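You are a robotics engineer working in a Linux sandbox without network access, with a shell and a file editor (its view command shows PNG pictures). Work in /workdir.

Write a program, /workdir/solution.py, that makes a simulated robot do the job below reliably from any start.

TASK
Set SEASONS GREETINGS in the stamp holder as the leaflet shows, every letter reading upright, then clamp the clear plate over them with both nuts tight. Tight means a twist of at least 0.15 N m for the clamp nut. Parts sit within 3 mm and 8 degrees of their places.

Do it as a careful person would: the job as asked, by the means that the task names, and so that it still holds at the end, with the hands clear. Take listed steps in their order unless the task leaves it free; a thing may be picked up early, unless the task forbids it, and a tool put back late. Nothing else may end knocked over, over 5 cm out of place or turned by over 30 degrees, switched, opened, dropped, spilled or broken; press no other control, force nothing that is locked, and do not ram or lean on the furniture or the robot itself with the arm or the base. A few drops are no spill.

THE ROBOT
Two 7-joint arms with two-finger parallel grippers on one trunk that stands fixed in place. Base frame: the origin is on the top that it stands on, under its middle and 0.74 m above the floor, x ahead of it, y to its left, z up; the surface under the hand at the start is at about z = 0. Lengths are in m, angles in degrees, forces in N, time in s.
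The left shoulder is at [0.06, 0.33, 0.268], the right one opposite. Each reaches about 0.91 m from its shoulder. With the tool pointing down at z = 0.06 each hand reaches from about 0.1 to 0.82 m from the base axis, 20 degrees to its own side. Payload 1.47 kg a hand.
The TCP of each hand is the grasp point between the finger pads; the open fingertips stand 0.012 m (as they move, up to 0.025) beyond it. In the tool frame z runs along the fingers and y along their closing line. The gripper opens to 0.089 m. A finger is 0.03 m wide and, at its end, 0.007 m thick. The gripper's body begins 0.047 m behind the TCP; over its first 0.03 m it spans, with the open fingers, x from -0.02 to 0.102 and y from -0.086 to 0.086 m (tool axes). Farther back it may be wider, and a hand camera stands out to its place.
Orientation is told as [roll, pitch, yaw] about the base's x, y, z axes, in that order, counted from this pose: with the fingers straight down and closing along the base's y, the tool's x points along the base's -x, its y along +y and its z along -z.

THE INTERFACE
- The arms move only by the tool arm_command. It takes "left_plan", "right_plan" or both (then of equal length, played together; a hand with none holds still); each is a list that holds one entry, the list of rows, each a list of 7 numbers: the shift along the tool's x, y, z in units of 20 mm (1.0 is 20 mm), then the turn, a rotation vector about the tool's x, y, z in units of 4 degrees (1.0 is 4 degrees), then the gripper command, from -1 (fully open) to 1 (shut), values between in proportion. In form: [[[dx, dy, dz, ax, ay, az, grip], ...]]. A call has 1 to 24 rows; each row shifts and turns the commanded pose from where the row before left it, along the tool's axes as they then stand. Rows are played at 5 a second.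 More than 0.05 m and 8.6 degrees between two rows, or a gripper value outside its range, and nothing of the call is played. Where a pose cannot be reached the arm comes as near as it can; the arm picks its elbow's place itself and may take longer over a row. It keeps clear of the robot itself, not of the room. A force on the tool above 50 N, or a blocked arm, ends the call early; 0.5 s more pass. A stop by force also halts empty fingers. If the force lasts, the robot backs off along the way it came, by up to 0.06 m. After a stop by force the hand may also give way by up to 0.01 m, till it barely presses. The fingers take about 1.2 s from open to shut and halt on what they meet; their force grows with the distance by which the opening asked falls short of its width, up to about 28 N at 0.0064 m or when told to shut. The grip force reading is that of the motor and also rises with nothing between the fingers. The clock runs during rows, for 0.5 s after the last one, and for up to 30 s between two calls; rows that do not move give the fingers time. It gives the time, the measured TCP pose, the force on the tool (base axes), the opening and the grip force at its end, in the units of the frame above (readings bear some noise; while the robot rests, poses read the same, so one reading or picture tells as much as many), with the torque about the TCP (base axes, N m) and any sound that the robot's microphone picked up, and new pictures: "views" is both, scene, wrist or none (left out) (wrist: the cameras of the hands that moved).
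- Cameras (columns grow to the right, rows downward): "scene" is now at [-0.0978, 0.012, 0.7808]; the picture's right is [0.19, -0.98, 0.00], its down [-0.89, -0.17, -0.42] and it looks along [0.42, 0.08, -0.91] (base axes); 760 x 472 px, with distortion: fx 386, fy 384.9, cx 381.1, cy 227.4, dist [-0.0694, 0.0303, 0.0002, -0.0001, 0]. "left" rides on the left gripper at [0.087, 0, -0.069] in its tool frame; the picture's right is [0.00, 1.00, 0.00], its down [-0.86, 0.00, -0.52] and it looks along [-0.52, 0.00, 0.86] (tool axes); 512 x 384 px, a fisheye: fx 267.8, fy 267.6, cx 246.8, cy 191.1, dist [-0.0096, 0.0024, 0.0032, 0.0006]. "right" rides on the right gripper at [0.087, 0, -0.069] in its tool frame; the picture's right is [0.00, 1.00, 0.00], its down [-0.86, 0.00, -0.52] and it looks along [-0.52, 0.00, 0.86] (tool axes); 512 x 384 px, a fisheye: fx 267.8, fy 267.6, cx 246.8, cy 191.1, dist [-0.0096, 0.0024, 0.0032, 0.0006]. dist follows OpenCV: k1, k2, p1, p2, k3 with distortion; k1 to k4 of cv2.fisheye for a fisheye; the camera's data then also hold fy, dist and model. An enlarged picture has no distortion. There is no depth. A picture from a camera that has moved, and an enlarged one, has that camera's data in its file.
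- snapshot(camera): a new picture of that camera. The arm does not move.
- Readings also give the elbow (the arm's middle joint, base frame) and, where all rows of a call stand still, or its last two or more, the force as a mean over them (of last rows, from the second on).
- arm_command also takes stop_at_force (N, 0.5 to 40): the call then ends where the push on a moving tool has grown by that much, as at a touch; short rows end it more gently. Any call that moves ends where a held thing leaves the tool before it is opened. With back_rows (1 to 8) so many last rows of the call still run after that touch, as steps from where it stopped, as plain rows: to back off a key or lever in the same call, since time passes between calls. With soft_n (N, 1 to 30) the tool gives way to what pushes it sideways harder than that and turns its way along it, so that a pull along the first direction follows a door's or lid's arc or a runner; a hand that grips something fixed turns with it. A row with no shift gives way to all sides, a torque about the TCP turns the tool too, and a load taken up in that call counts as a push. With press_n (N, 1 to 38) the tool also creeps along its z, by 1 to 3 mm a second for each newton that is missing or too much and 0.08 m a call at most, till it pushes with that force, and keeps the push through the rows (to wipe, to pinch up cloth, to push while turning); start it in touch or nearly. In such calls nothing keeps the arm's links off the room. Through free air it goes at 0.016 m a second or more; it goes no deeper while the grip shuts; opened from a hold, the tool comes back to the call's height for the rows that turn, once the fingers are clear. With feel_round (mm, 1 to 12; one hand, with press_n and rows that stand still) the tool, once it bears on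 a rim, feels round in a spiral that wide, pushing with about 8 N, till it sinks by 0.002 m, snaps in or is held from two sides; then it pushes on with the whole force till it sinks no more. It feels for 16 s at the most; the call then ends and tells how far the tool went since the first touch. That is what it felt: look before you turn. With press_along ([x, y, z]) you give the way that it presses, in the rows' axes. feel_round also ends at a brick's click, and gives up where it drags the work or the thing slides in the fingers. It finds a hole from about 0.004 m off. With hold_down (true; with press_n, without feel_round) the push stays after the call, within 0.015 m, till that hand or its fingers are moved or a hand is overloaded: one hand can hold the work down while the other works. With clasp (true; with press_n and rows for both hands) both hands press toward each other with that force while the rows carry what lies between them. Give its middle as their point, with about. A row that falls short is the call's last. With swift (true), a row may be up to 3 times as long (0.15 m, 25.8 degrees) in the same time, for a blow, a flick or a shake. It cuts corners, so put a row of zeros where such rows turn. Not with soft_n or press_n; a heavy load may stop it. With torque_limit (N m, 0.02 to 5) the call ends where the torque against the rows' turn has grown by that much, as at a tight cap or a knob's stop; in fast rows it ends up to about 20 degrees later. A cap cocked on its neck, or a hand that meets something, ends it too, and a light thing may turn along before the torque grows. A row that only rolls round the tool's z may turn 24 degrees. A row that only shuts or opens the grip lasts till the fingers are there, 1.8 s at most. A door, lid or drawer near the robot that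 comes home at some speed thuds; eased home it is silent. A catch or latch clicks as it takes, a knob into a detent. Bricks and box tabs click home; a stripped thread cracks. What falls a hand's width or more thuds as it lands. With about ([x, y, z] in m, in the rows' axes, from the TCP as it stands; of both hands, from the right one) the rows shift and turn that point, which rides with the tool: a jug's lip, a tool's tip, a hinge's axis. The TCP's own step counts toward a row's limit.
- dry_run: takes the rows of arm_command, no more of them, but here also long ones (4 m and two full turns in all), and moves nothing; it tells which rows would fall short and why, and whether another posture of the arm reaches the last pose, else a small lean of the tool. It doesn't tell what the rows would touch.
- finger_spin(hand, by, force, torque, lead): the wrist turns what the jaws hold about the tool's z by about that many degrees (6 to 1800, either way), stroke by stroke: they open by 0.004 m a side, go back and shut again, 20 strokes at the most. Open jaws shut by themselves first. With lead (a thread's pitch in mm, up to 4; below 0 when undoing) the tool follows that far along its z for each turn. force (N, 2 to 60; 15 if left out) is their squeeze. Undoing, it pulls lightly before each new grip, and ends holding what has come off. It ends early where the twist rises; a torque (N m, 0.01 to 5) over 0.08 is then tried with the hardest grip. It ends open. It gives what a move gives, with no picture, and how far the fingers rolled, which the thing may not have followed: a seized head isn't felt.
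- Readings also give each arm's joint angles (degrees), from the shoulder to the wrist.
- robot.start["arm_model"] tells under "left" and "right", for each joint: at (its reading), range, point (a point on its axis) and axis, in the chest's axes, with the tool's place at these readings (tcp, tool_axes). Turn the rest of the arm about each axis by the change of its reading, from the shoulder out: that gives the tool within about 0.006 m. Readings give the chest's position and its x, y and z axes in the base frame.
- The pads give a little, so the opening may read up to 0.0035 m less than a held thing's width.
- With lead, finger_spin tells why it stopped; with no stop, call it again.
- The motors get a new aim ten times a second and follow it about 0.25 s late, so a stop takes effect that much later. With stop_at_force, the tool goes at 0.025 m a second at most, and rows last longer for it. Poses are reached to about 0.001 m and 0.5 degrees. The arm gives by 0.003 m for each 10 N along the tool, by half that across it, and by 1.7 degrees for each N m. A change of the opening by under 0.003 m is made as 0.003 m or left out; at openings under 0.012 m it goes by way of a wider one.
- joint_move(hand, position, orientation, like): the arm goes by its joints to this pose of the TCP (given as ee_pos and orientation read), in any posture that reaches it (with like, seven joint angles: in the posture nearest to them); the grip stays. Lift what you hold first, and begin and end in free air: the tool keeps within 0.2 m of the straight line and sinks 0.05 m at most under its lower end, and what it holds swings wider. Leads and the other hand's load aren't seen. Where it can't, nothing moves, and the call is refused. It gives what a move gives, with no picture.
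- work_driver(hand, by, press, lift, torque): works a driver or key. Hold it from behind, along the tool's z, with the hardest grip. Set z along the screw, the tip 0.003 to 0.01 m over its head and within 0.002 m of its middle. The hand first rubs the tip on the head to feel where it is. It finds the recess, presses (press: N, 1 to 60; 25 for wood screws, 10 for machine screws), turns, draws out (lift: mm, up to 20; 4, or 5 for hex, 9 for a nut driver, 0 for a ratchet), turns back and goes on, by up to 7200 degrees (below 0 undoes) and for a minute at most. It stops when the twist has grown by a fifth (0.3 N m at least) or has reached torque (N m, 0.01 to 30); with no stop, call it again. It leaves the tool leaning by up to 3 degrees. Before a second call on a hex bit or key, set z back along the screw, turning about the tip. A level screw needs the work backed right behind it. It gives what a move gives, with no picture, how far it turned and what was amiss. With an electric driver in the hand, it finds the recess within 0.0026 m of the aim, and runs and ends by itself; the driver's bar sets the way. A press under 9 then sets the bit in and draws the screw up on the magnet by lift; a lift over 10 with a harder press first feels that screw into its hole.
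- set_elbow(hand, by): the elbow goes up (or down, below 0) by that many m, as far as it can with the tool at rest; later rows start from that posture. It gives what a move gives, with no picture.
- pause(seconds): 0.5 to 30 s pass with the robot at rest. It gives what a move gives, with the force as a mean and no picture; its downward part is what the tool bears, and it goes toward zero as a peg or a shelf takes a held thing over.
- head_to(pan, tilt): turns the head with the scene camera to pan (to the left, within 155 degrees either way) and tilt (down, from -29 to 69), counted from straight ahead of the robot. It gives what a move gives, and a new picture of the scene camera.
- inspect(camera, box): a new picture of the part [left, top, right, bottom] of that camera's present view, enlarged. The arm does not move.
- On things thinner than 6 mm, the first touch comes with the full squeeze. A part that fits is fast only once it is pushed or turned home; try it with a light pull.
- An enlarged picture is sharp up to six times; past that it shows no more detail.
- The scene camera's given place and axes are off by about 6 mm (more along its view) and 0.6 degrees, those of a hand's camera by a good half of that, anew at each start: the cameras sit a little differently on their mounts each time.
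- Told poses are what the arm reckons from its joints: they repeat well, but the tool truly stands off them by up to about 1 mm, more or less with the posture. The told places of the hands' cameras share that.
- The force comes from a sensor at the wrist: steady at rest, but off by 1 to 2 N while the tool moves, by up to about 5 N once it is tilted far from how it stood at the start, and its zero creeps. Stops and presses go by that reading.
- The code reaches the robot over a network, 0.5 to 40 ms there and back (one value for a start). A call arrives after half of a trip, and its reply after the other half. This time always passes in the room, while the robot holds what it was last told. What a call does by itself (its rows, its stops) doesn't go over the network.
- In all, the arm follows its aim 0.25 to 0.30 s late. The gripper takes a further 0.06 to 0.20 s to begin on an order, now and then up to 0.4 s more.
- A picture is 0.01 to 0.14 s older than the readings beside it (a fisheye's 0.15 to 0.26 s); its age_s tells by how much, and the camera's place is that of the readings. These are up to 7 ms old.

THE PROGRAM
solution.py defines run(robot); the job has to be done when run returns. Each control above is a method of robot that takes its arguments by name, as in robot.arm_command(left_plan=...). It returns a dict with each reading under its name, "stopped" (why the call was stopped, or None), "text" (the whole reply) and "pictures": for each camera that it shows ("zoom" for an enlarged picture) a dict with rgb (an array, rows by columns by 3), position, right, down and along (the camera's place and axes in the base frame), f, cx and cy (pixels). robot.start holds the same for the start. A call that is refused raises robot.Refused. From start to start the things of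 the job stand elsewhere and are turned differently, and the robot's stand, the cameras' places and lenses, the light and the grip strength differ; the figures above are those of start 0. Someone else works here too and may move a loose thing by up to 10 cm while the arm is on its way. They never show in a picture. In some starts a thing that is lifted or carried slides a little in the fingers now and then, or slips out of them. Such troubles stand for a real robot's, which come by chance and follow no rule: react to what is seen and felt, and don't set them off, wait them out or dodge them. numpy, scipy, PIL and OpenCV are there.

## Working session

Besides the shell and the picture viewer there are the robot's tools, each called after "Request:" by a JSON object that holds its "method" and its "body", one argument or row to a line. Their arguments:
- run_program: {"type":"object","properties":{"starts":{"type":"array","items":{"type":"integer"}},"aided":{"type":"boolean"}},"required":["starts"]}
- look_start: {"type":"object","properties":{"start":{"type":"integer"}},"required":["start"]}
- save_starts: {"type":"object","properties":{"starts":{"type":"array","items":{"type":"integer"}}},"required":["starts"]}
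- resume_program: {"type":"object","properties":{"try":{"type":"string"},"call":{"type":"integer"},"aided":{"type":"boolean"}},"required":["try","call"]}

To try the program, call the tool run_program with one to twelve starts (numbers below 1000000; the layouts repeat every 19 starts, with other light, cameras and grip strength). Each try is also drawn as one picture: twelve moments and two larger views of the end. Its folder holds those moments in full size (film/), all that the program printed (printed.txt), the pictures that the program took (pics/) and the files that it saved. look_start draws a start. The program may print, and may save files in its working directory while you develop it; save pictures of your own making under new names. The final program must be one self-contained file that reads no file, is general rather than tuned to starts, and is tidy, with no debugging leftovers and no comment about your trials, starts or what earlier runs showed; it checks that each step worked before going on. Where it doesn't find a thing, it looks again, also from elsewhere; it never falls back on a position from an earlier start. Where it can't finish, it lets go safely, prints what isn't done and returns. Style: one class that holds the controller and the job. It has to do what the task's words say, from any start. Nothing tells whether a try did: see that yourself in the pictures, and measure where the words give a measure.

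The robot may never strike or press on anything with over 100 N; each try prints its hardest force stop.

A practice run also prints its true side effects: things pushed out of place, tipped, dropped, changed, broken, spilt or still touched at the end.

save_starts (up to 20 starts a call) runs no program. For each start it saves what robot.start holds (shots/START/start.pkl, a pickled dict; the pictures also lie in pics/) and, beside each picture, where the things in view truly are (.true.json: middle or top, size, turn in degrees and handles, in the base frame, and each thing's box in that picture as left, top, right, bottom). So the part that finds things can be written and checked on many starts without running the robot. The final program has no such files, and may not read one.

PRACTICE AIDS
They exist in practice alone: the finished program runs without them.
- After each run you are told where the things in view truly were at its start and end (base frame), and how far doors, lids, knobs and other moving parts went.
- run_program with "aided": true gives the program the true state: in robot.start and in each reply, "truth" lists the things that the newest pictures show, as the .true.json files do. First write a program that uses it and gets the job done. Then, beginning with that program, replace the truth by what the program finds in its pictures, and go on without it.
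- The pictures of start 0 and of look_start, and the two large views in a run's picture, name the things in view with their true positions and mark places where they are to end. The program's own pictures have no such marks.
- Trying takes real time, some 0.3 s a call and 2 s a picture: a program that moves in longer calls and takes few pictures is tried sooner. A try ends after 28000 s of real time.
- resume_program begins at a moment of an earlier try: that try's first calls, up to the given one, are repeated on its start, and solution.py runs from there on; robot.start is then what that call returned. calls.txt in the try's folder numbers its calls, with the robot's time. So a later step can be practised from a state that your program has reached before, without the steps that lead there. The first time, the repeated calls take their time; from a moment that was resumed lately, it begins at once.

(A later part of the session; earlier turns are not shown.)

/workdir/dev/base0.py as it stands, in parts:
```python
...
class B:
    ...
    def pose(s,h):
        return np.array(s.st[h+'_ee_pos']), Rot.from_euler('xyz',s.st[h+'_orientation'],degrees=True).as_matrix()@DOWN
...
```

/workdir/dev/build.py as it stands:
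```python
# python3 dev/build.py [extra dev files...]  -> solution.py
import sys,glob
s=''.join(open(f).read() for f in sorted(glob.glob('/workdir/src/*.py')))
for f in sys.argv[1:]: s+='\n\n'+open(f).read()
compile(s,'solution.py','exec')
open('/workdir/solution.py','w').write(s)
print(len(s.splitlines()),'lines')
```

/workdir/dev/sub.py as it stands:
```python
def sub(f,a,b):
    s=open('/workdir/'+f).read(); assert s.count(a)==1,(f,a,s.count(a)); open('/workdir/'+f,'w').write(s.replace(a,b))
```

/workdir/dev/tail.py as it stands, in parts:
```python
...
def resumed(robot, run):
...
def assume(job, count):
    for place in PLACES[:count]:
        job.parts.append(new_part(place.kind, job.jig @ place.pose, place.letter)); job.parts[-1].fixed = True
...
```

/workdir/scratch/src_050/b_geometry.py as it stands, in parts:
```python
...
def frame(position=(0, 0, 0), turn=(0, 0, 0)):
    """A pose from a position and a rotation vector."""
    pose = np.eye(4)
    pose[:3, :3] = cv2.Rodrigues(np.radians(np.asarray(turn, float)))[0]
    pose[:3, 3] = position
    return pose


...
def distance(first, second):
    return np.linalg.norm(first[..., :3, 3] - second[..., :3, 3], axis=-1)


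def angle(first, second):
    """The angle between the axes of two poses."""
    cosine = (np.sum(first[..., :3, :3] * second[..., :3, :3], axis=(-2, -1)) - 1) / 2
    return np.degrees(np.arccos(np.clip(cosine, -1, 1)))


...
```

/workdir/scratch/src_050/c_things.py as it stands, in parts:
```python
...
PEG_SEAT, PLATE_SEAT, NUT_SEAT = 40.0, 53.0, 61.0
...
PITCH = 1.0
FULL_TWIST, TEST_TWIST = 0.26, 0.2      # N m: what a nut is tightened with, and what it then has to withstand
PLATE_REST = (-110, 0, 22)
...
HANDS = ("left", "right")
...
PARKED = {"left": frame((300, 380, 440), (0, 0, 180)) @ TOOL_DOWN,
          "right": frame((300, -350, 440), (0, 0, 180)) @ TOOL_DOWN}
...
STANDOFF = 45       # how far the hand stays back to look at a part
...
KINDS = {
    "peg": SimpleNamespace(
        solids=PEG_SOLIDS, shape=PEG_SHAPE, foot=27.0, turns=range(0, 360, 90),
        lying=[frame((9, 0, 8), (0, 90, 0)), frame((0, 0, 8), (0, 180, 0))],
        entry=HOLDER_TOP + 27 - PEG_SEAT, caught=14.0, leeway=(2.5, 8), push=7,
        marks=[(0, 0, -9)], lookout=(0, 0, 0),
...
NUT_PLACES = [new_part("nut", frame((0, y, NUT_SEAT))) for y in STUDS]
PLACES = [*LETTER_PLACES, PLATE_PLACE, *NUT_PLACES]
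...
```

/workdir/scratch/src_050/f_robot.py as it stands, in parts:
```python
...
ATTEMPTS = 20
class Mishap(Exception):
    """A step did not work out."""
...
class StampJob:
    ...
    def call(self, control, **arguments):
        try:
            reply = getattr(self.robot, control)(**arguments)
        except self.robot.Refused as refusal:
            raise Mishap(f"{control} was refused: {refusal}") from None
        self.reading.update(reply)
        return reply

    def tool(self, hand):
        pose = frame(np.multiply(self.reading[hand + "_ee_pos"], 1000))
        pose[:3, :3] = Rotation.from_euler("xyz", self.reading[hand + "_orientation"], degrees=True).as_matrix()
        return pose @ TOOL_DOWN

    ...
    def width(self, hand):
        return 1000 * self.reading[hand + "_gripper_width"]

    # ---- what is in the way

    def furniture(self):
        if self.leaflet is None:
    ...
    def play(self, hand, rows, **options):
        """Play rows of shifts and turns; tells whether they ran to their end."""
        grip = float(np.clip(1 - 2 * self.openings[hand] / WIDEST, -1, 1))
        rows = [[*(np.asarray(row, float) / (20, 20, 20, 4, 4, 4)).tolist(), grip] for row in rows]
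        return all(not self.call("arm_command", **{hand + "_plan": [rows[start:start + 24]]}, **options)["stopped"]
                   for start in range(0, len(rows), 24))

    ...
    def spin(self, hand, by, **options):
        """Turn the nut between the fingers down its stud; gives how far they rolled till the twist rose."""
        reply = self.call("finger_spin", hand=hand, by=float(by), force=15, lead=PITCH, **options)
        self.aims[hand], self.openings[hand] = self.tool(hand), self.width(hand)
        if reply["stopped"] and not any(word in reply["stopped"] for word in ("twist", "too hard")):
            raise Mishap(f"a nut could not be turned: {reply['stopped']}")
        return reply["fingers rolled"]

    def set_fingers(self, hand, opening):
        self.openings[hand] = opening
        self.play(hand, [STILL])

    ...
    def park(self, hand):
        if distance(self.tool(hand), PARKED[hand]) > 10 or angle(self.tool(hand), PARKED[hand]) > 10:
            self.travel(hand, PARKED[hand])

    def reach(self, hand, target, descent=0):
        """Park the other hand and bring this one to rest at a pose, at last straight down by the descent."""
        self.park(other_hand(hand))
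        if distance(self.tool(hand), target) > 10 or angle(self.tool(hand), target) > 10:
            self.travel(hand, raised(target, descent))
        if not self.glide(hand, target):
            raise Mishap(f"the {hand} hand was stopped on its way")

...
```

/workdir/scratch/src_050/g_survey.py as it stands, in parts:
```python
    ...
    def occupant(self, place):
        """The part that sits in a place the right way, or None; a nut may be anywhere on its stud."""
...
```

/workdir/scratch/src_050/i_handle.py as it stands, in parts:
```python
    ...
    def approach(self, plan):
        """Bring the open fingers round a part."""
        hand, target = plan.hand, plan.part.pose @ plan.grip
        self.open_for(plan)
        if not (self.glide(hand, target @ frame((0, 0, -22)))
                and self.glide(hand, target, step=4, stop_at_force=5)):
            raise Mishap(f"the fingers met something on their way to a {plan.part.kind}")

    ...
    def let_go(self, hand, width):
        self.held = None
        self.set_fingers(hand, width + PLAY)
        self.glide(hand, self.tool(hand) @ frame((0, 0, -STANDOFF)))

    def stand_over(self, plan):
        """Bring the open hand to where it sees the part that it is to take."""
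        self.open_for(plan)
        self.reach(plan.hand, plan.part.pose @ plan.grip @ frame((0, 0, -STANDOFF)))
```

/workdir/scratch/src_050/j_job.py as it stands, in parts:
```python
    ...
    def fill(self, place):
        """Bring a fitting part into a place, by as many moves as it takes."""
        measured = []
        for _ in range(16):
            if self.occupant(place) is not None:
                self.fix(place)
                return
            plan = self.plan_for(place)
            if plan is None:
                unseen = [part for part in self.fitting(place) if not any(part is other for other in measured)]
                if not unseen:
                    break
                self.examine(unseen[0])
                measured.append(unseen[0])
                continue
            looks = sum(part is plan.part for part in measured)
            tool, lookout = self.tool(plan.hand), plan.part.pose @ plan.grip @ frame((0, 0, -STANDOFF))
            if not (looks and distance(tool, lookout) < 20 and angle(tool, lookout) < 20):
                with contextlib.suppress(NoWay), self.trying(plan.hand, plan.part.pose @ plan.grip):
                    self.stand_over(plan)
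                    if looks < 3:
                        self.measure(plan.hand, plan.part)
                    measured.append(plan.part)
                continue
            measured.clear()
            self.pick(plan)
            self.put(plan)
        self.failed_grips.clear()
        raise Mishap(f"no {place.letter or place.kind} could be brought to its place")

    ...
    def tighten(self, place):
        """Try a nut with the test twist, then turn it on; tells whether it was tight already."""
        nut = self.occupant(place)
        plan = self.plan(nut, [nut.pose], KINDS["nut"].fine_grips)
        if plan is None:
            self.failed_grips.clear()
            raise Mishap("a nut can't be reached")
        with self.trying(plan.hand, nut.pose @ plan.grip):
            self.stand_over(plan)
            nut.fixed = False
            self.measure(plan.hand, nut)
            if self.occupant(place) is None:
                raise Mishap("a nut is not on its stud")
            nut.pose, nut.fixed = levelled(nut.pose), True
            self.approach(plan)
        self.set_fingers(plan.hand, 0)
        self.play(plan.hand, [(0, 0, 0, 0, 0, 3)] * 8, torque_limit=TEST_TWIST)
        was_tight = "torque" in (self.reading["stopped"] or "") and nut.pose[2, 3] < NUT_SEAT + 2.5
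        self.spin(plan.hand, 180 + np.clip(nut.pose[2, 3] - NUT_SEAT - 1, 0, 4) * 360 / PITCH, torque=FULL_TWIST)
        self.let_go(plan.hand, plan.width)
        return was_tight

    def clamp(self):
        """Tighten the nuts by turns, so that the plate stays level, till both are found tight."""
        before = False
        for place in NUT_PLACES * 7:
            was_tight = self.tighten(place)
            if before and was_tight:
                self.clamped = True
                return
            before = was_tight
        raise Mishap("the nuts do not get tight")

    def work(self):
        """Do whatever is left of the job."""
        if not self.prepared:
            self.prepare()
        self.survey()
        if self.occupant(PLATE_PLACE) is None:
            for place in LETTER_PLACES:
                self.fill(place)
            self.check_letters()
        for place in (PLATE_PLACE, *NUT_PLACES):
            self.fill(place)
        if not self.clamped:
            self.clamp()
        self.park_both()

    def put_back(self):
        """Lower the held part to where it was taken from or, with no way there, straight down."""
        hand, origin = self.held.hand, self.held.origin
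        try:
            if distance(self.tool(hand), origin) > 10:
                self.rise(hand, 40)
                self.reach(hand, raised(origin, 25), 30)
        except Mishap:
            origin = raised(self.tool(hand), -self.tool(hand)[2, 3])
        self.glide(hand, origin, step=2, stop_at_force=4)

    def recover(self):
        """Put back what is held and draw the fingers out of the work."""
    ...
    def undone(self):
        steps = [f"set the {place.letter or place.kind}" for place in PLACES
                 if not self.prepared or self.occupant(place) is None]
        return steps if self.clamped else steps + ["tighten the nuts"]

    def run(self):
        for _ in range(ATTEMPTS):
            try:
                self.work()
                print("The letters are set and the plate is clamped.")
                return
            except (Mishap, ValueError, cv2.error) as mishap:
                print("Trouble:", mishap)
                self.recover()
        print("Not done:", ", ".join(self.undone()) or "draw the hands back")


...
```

View /workdir/scratch/a.png

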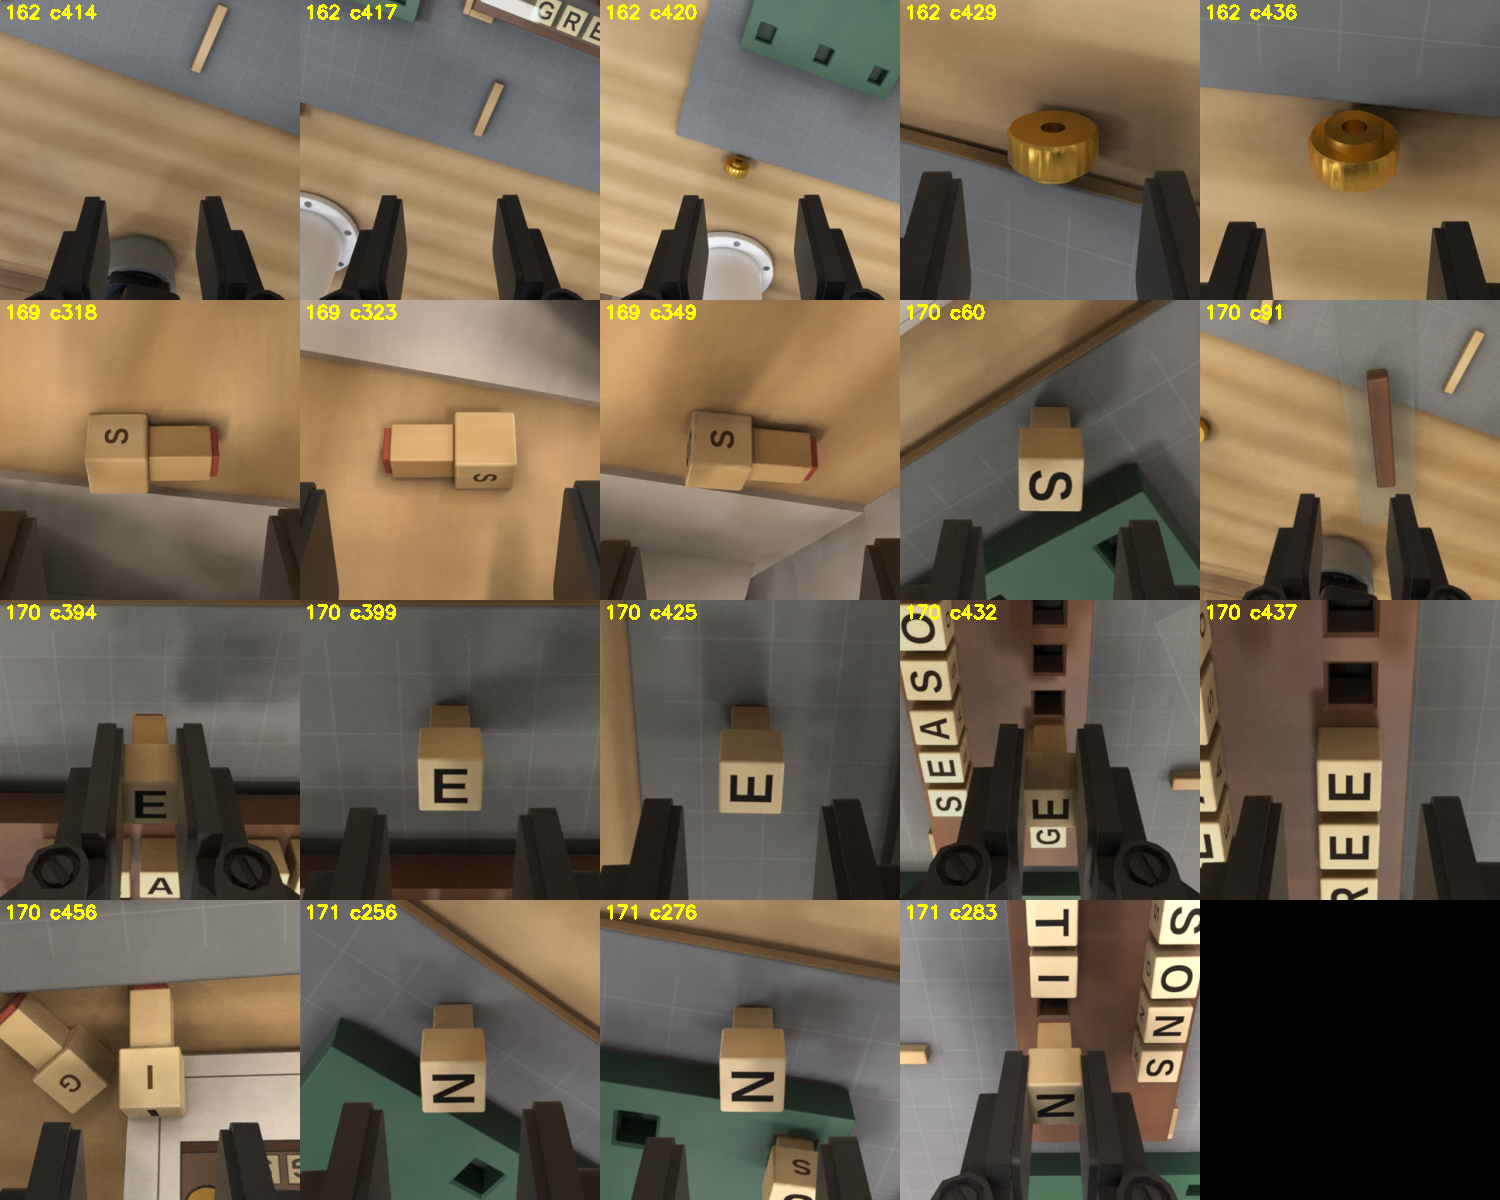

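```bash
cd /workdir && python3 - <<'E'
exec(open('dev/sub.py').read())
sub('src/c_things.py', "FULL_TWIST, TEST_TWIST = 0.26, 0.2      # N m", "FULL_TWIST, TEST_TWIST = 0.26, 0.17     # N m")
sub('src/j_job.py', '''        self.set_fingers(plan.hand, 0)
        self.play(plan.hand, [(0, 0, 0, 0, 0, 3)] * 8, torque_limit=TEST_TWIST)
        was_tight = "torque" in (self.reading["stopped"] or "") and nut.pose[2, 3] < NUT_SEAT + 2.5
        self.spin(plan.hand, 180 + np.clip(nut.pose[2, 3] - NUT_SEAT - 1, 0, 4) * 360 / PITCH, torque=FULL_TWIST)
''', '''        gap = nut.pose[2, 3] - NUT_SEAT
        rolled = self.spin(plan.hand, 90, torque=TEST_TWIST)
        was_tight = gap < 2.5 and rolled < 45 and "torque asked for" in (self.reading["stopped"] or "")
        self.spin(plan.hand, 180 + np.clip(gap - 1, 0, 4) * 360 / PITCH, torque=FULL_TWIST)
''')
sub('src/j_job.py', '''        for place in NUT_PLACES * 7:
            was_tight = self.tighten(place)
            if before and was_tight:
                self.clamped = True
                return
            before = was_tight
        raise Mishap("the nuts do not get tight")
''', '''        for place in NUT_PLACES * 10:
            was_tight = self.tighten(place)
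            if before and was_tight:
                self.clamped = True
                return
            before = was_tight
''')
sub('src/j_job.py', '''        return steps if self.clamped else steps + ["tighten the nuts"]

    def run(self):
        for _ in range(ATTEMPTS):
            try:
                self.work()
                print("The letters are set and the plate is clamped.")
                return
            except (Mishap, ValueError, cv2.error) as mishap:
                print("Trouble:", mishap)
                self.recover()
        print("Not done:", ", ".join(self.undone()) or "draw the hands back")
''', '''        if not self.clamped:
            steps.append("tighten the nuts")
        return steps + [f"draw the {hand} hand back" for hand in HANDS if not self.is_near(hand, PARKED[hand])]

    def run(self):
        for _ in range(ATTEMPTS):
            try:
                self.work()
                break
            except (Mishap, ValueError, cv2.error) as mishap:
                print("Trouble:", mishap)
                self.recover()
        steps = self.undone()
        print("Not done: " + ", ".join(steps) if steps else "The letters are set and the plate is clamped.")
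''')
sub('src/f_robot.py', '''        if distance(self.tool(hand), PARKED[hand]) > 10 or angle(self.tool(hand), PARKED[hand]) > 10:
''', '''        if not self.is_near(hand, PARKED[hand]):
''')
sub('src/f_robot.py', '''        if distance(self.tool(hand), target) > 10 or angle(self.tool(hand), target) > 10:
''', '''        if not self.is_near(hand, target):
''')
sub('src/f_robot.py', '''        return 1000 * self.reading[hand + "_gripper_width"]
''', '''        return 1000 * self.reading[hand + "_gripper_width"]

    def is_near(self, hand, pose, most=10):
        return distance(self.tool(hand), pose) <= most and angle(self.tool(hand), pose) <= most
''')
sub('src/j_job.py', '''            tool, lookout = self.tool(plan.hand), plan.part.pose @ plan.grip @ frame((0, 0, -STANDOFF))
            if not (looks and distance(tool, lookout) < 20 and angle(tool, lookout) < 20):
''', '''            if not (looks and self.is_near(plan.hand, plan.part.pose @ plan.grip @ frame((0, 0, -STANDOFF)), 20)):
''')
E
awk 'length>116 {print FILENAME": "FNR}' src/*.py
cat > dev/x13.py <<'E'
def run(robot):
    job = resumed(robot, '048_start135')
    assume(job, len(PLACES))
    for place, by in zip(NUT_PLACES, (-250, -330)):
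        nut = job.occupant(place)
        plan = job.plan(nut, [nut.pose], KINDS["nut"].fine_grips); h = plan.hand
        job.stand_over(plan); job.approach(plan)
        r = job.call('finger_spin', hand=h, by=float(by), force=30, lead=-PITCH)
        job.aims[h], job.openings[h] = job.tool(h), job.width(h)
        print('undo', r['fingers rolled'], r['stopped'])
        job.let_go(h, plan.width)
    job.run()
E
python3 dev/build.py dev/tail.py dev/x13.py
```

```text
2008 lines
```

Request:
{"method": "resume_program", "body": {
  "try": "048_start135",
  "call": 607
}}

```text
start 135: the program ran to its end; ended at 1760 s after 66 calls; force stops 0; side effects: none; picture: runs/055_start135/film.png
truly, at the start (base frame, m): peg letter s middle [0.453, 0.094, 0.028], turned -58.0 degrees; peg letter e middle [0.264, 0.252, 0.028], turned 59.0 degrees; peg letter a middle [0.302, -0.32, 0.028], turned 105.0 degrees; peg letter s middle [0.523, 0.088, 0.008], turned -67.0 degrees; peg letter o middle [0.258, -0.341, 0.028], turned -153.0 degrees; peg letter n middle [0.425, -0.348, 0.028], turned 89.0 degrees; peg letter s middle [0.5, -0.216, 0.028], turned -68.0 degrees; peg letter g middle [0.463, 0.265, 0.018], turned 107.0 degrees; peg letter r middle [0.483, 0.03, 0.028], turned -120.0 degrees; peg letter e middle [0.385, -0.359, 0.028], turned -18.0 degrees; peg letter e middle [0.376, 0.266, 0.028], turned 52.0 degrees; peg letter t middle [0.307, 0.207, 0.028], turned 77.0 degrees; peg letter i middle [0.474, -0.034, 0.028], turned -125.0 degrees; peg letter n middle [0.508, 0.21, 0.028], turned 45.0 degrees; peg letter g middle [0.348, -0.354, 0.028], turned 140.0 degrees; peg letter s middle [0.465, -0.18, 0.028], turned 51.0 degrees
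truly, at the end (base frame, m): peg letter s middle [0.411, -0.039, 0.03], turned -90.0 degrees; peg letter e middle [0.369, 0.0, 0.03], turned -90.0 degrees; peg letter a middle [0.411, -0.02, 0.03], turned -90.0 degrees; peg letter s middle [0.369, -0.12, 0.031], turned -90.0 degrees; peg letter o middle [0.411, -0.06, 0.031], turned -91.0 degrees; peg letter n middle [0.411, -0.08, 0.031], turned 90.0 degrees; peg letter s middle [0.411, -0.1, 0.031], turned -90.0 degrees; peg letter g middle [0.369, -0.099, 0.031], turned -90.0 degrees; peg letter r middle [0.369, 0.02, 0.03], turned -90.0 degrees; peg letter e middle [0.369, -0.02, 0.03], turned -90.0 degrees; peg letter e middle [0.411, 0.0, 0.03], turned -90.0 degrees; peg letter t middle [0.369, -0.04, 0.031], turned -90.0 degrees; peg letter i middle [0.369, -0.059, 0.031], turned -90.0 degrees; peg letter n middle [0.369, -0.079, 0.031], turned 90.0 degrees; peg letter g middle [0.369, 0.04, 0.03], turned -91.0 degrees; peg letter s middle [0.411, 0.02, 0.03], turned -90.0 degrees
undo -250.0 None
undo -330.0 None
The letters are set and the plate is clamped.
```

```bash
cd /workdir && python3 dev/build.py; grep -E "stopped| spin |measure nut|MISHAP" runs/055_*/log.txt | cut -c1-120
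```

```text
1882 lines
1580.5   183 c28 measure nut None [389.77  70.41  60.88] [-0. -0.  0.] tilt 0 
1601.6   211 c31   stopped finger_spin the twist at the wrist rose to the torque asked for [[-0.9, -0.9, 0.2], [-0.5, -0
1601.6   211 c31   text fingers rolled: 59.0 | strokes: 2 | stopped: the twist at the wrist rose to the torque asked for
1601.6   211 c31 spin left 90 {'torque': 0.17} rolled 59.0 tool [389.6  70.   82. ] [175.  -41.7   0.1] T [0.16, -0.15, 
1622.0   237 c32 spin left 180 {'torque': 0.26} rolled 180.0 tool [389.4  70.2  81.5] [-175.1   41.2    0.1] T [0.16, -0
1629.1   243 c38 measure nut None [ 389.23 -149.73   61.23] [-0.  -0.   0.1] tilt 0 
1640.5   257 c41 spin right 90 {'torque': 0.17} rolled 90.0 tool [ 389.5 -149.5   82.1] [ 109.3 -142.9    0.3] T [0.09, 
1667.3   295 c42 spin right 180 {'torque': 0.26} rolled 180.0 tool [ 389.5 -150.2   81.4] [ 109.4 -142.6    0.3] T [0.1,
1676.6   302 c48 measure nut None [390.33  70.21  61.07] [ 0.  -0.  -0.1] tilt 0 
1692.1   320 c51   stopped finger_spin the twist at the wrist rose to the torque asked for [[-0.9, -0.9, 0.0], [-0.5, -0
1692.1   320 c51   text fingers rolled: 1.0 | strokes: 2 | stopped: the twist at the wrist rose to the torque asked for
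1692.1   320 c51 spin left 90 {'torque': 0.17} rolled 1.0 tool [389.9  69.7  82. ] [-106.5  144.9   -0.4] T [0.16, -0.14
1711.0   346 c52 spin left 180 {'torque': 0.26} rolled 180.0 tool [390.7  68.9  81.2] [-106.6  144.8    0.2] T [0.14, -0
1718.6   352 c58 measure nut None [ 389.32 -149.52   61.08] [ 0.  -0.   0.4] tilt 0 
1734.8   371 c61   stopped finger_spin the twist at the wrist rose to the torque asked for [[-0.7, -0.7, 0.0], [-0.4, -0
1734.8   371 c61   text fingers rolled: 1.0 | strokes: 2 | stopped: the twist at the wrist rose to the torque asked for
1734.8   371 c61 spin right 90 {'torque': 0.17} rolled 1.0 tool [ 389.3 -149.8   82.3] [179.8  -3.6   0.6] T [0.09, -0.0
1755.2   402 c62 spin right 180 {'torque': 0.26} rolled 180.0 tool [ 389.4 -150.    81.6] [179.6  -3.3   0.3] T [0.08, -
```

```bash
cd /workdir && python3 dev/build.py dev/tail.py
```

```text
1994 lines
```

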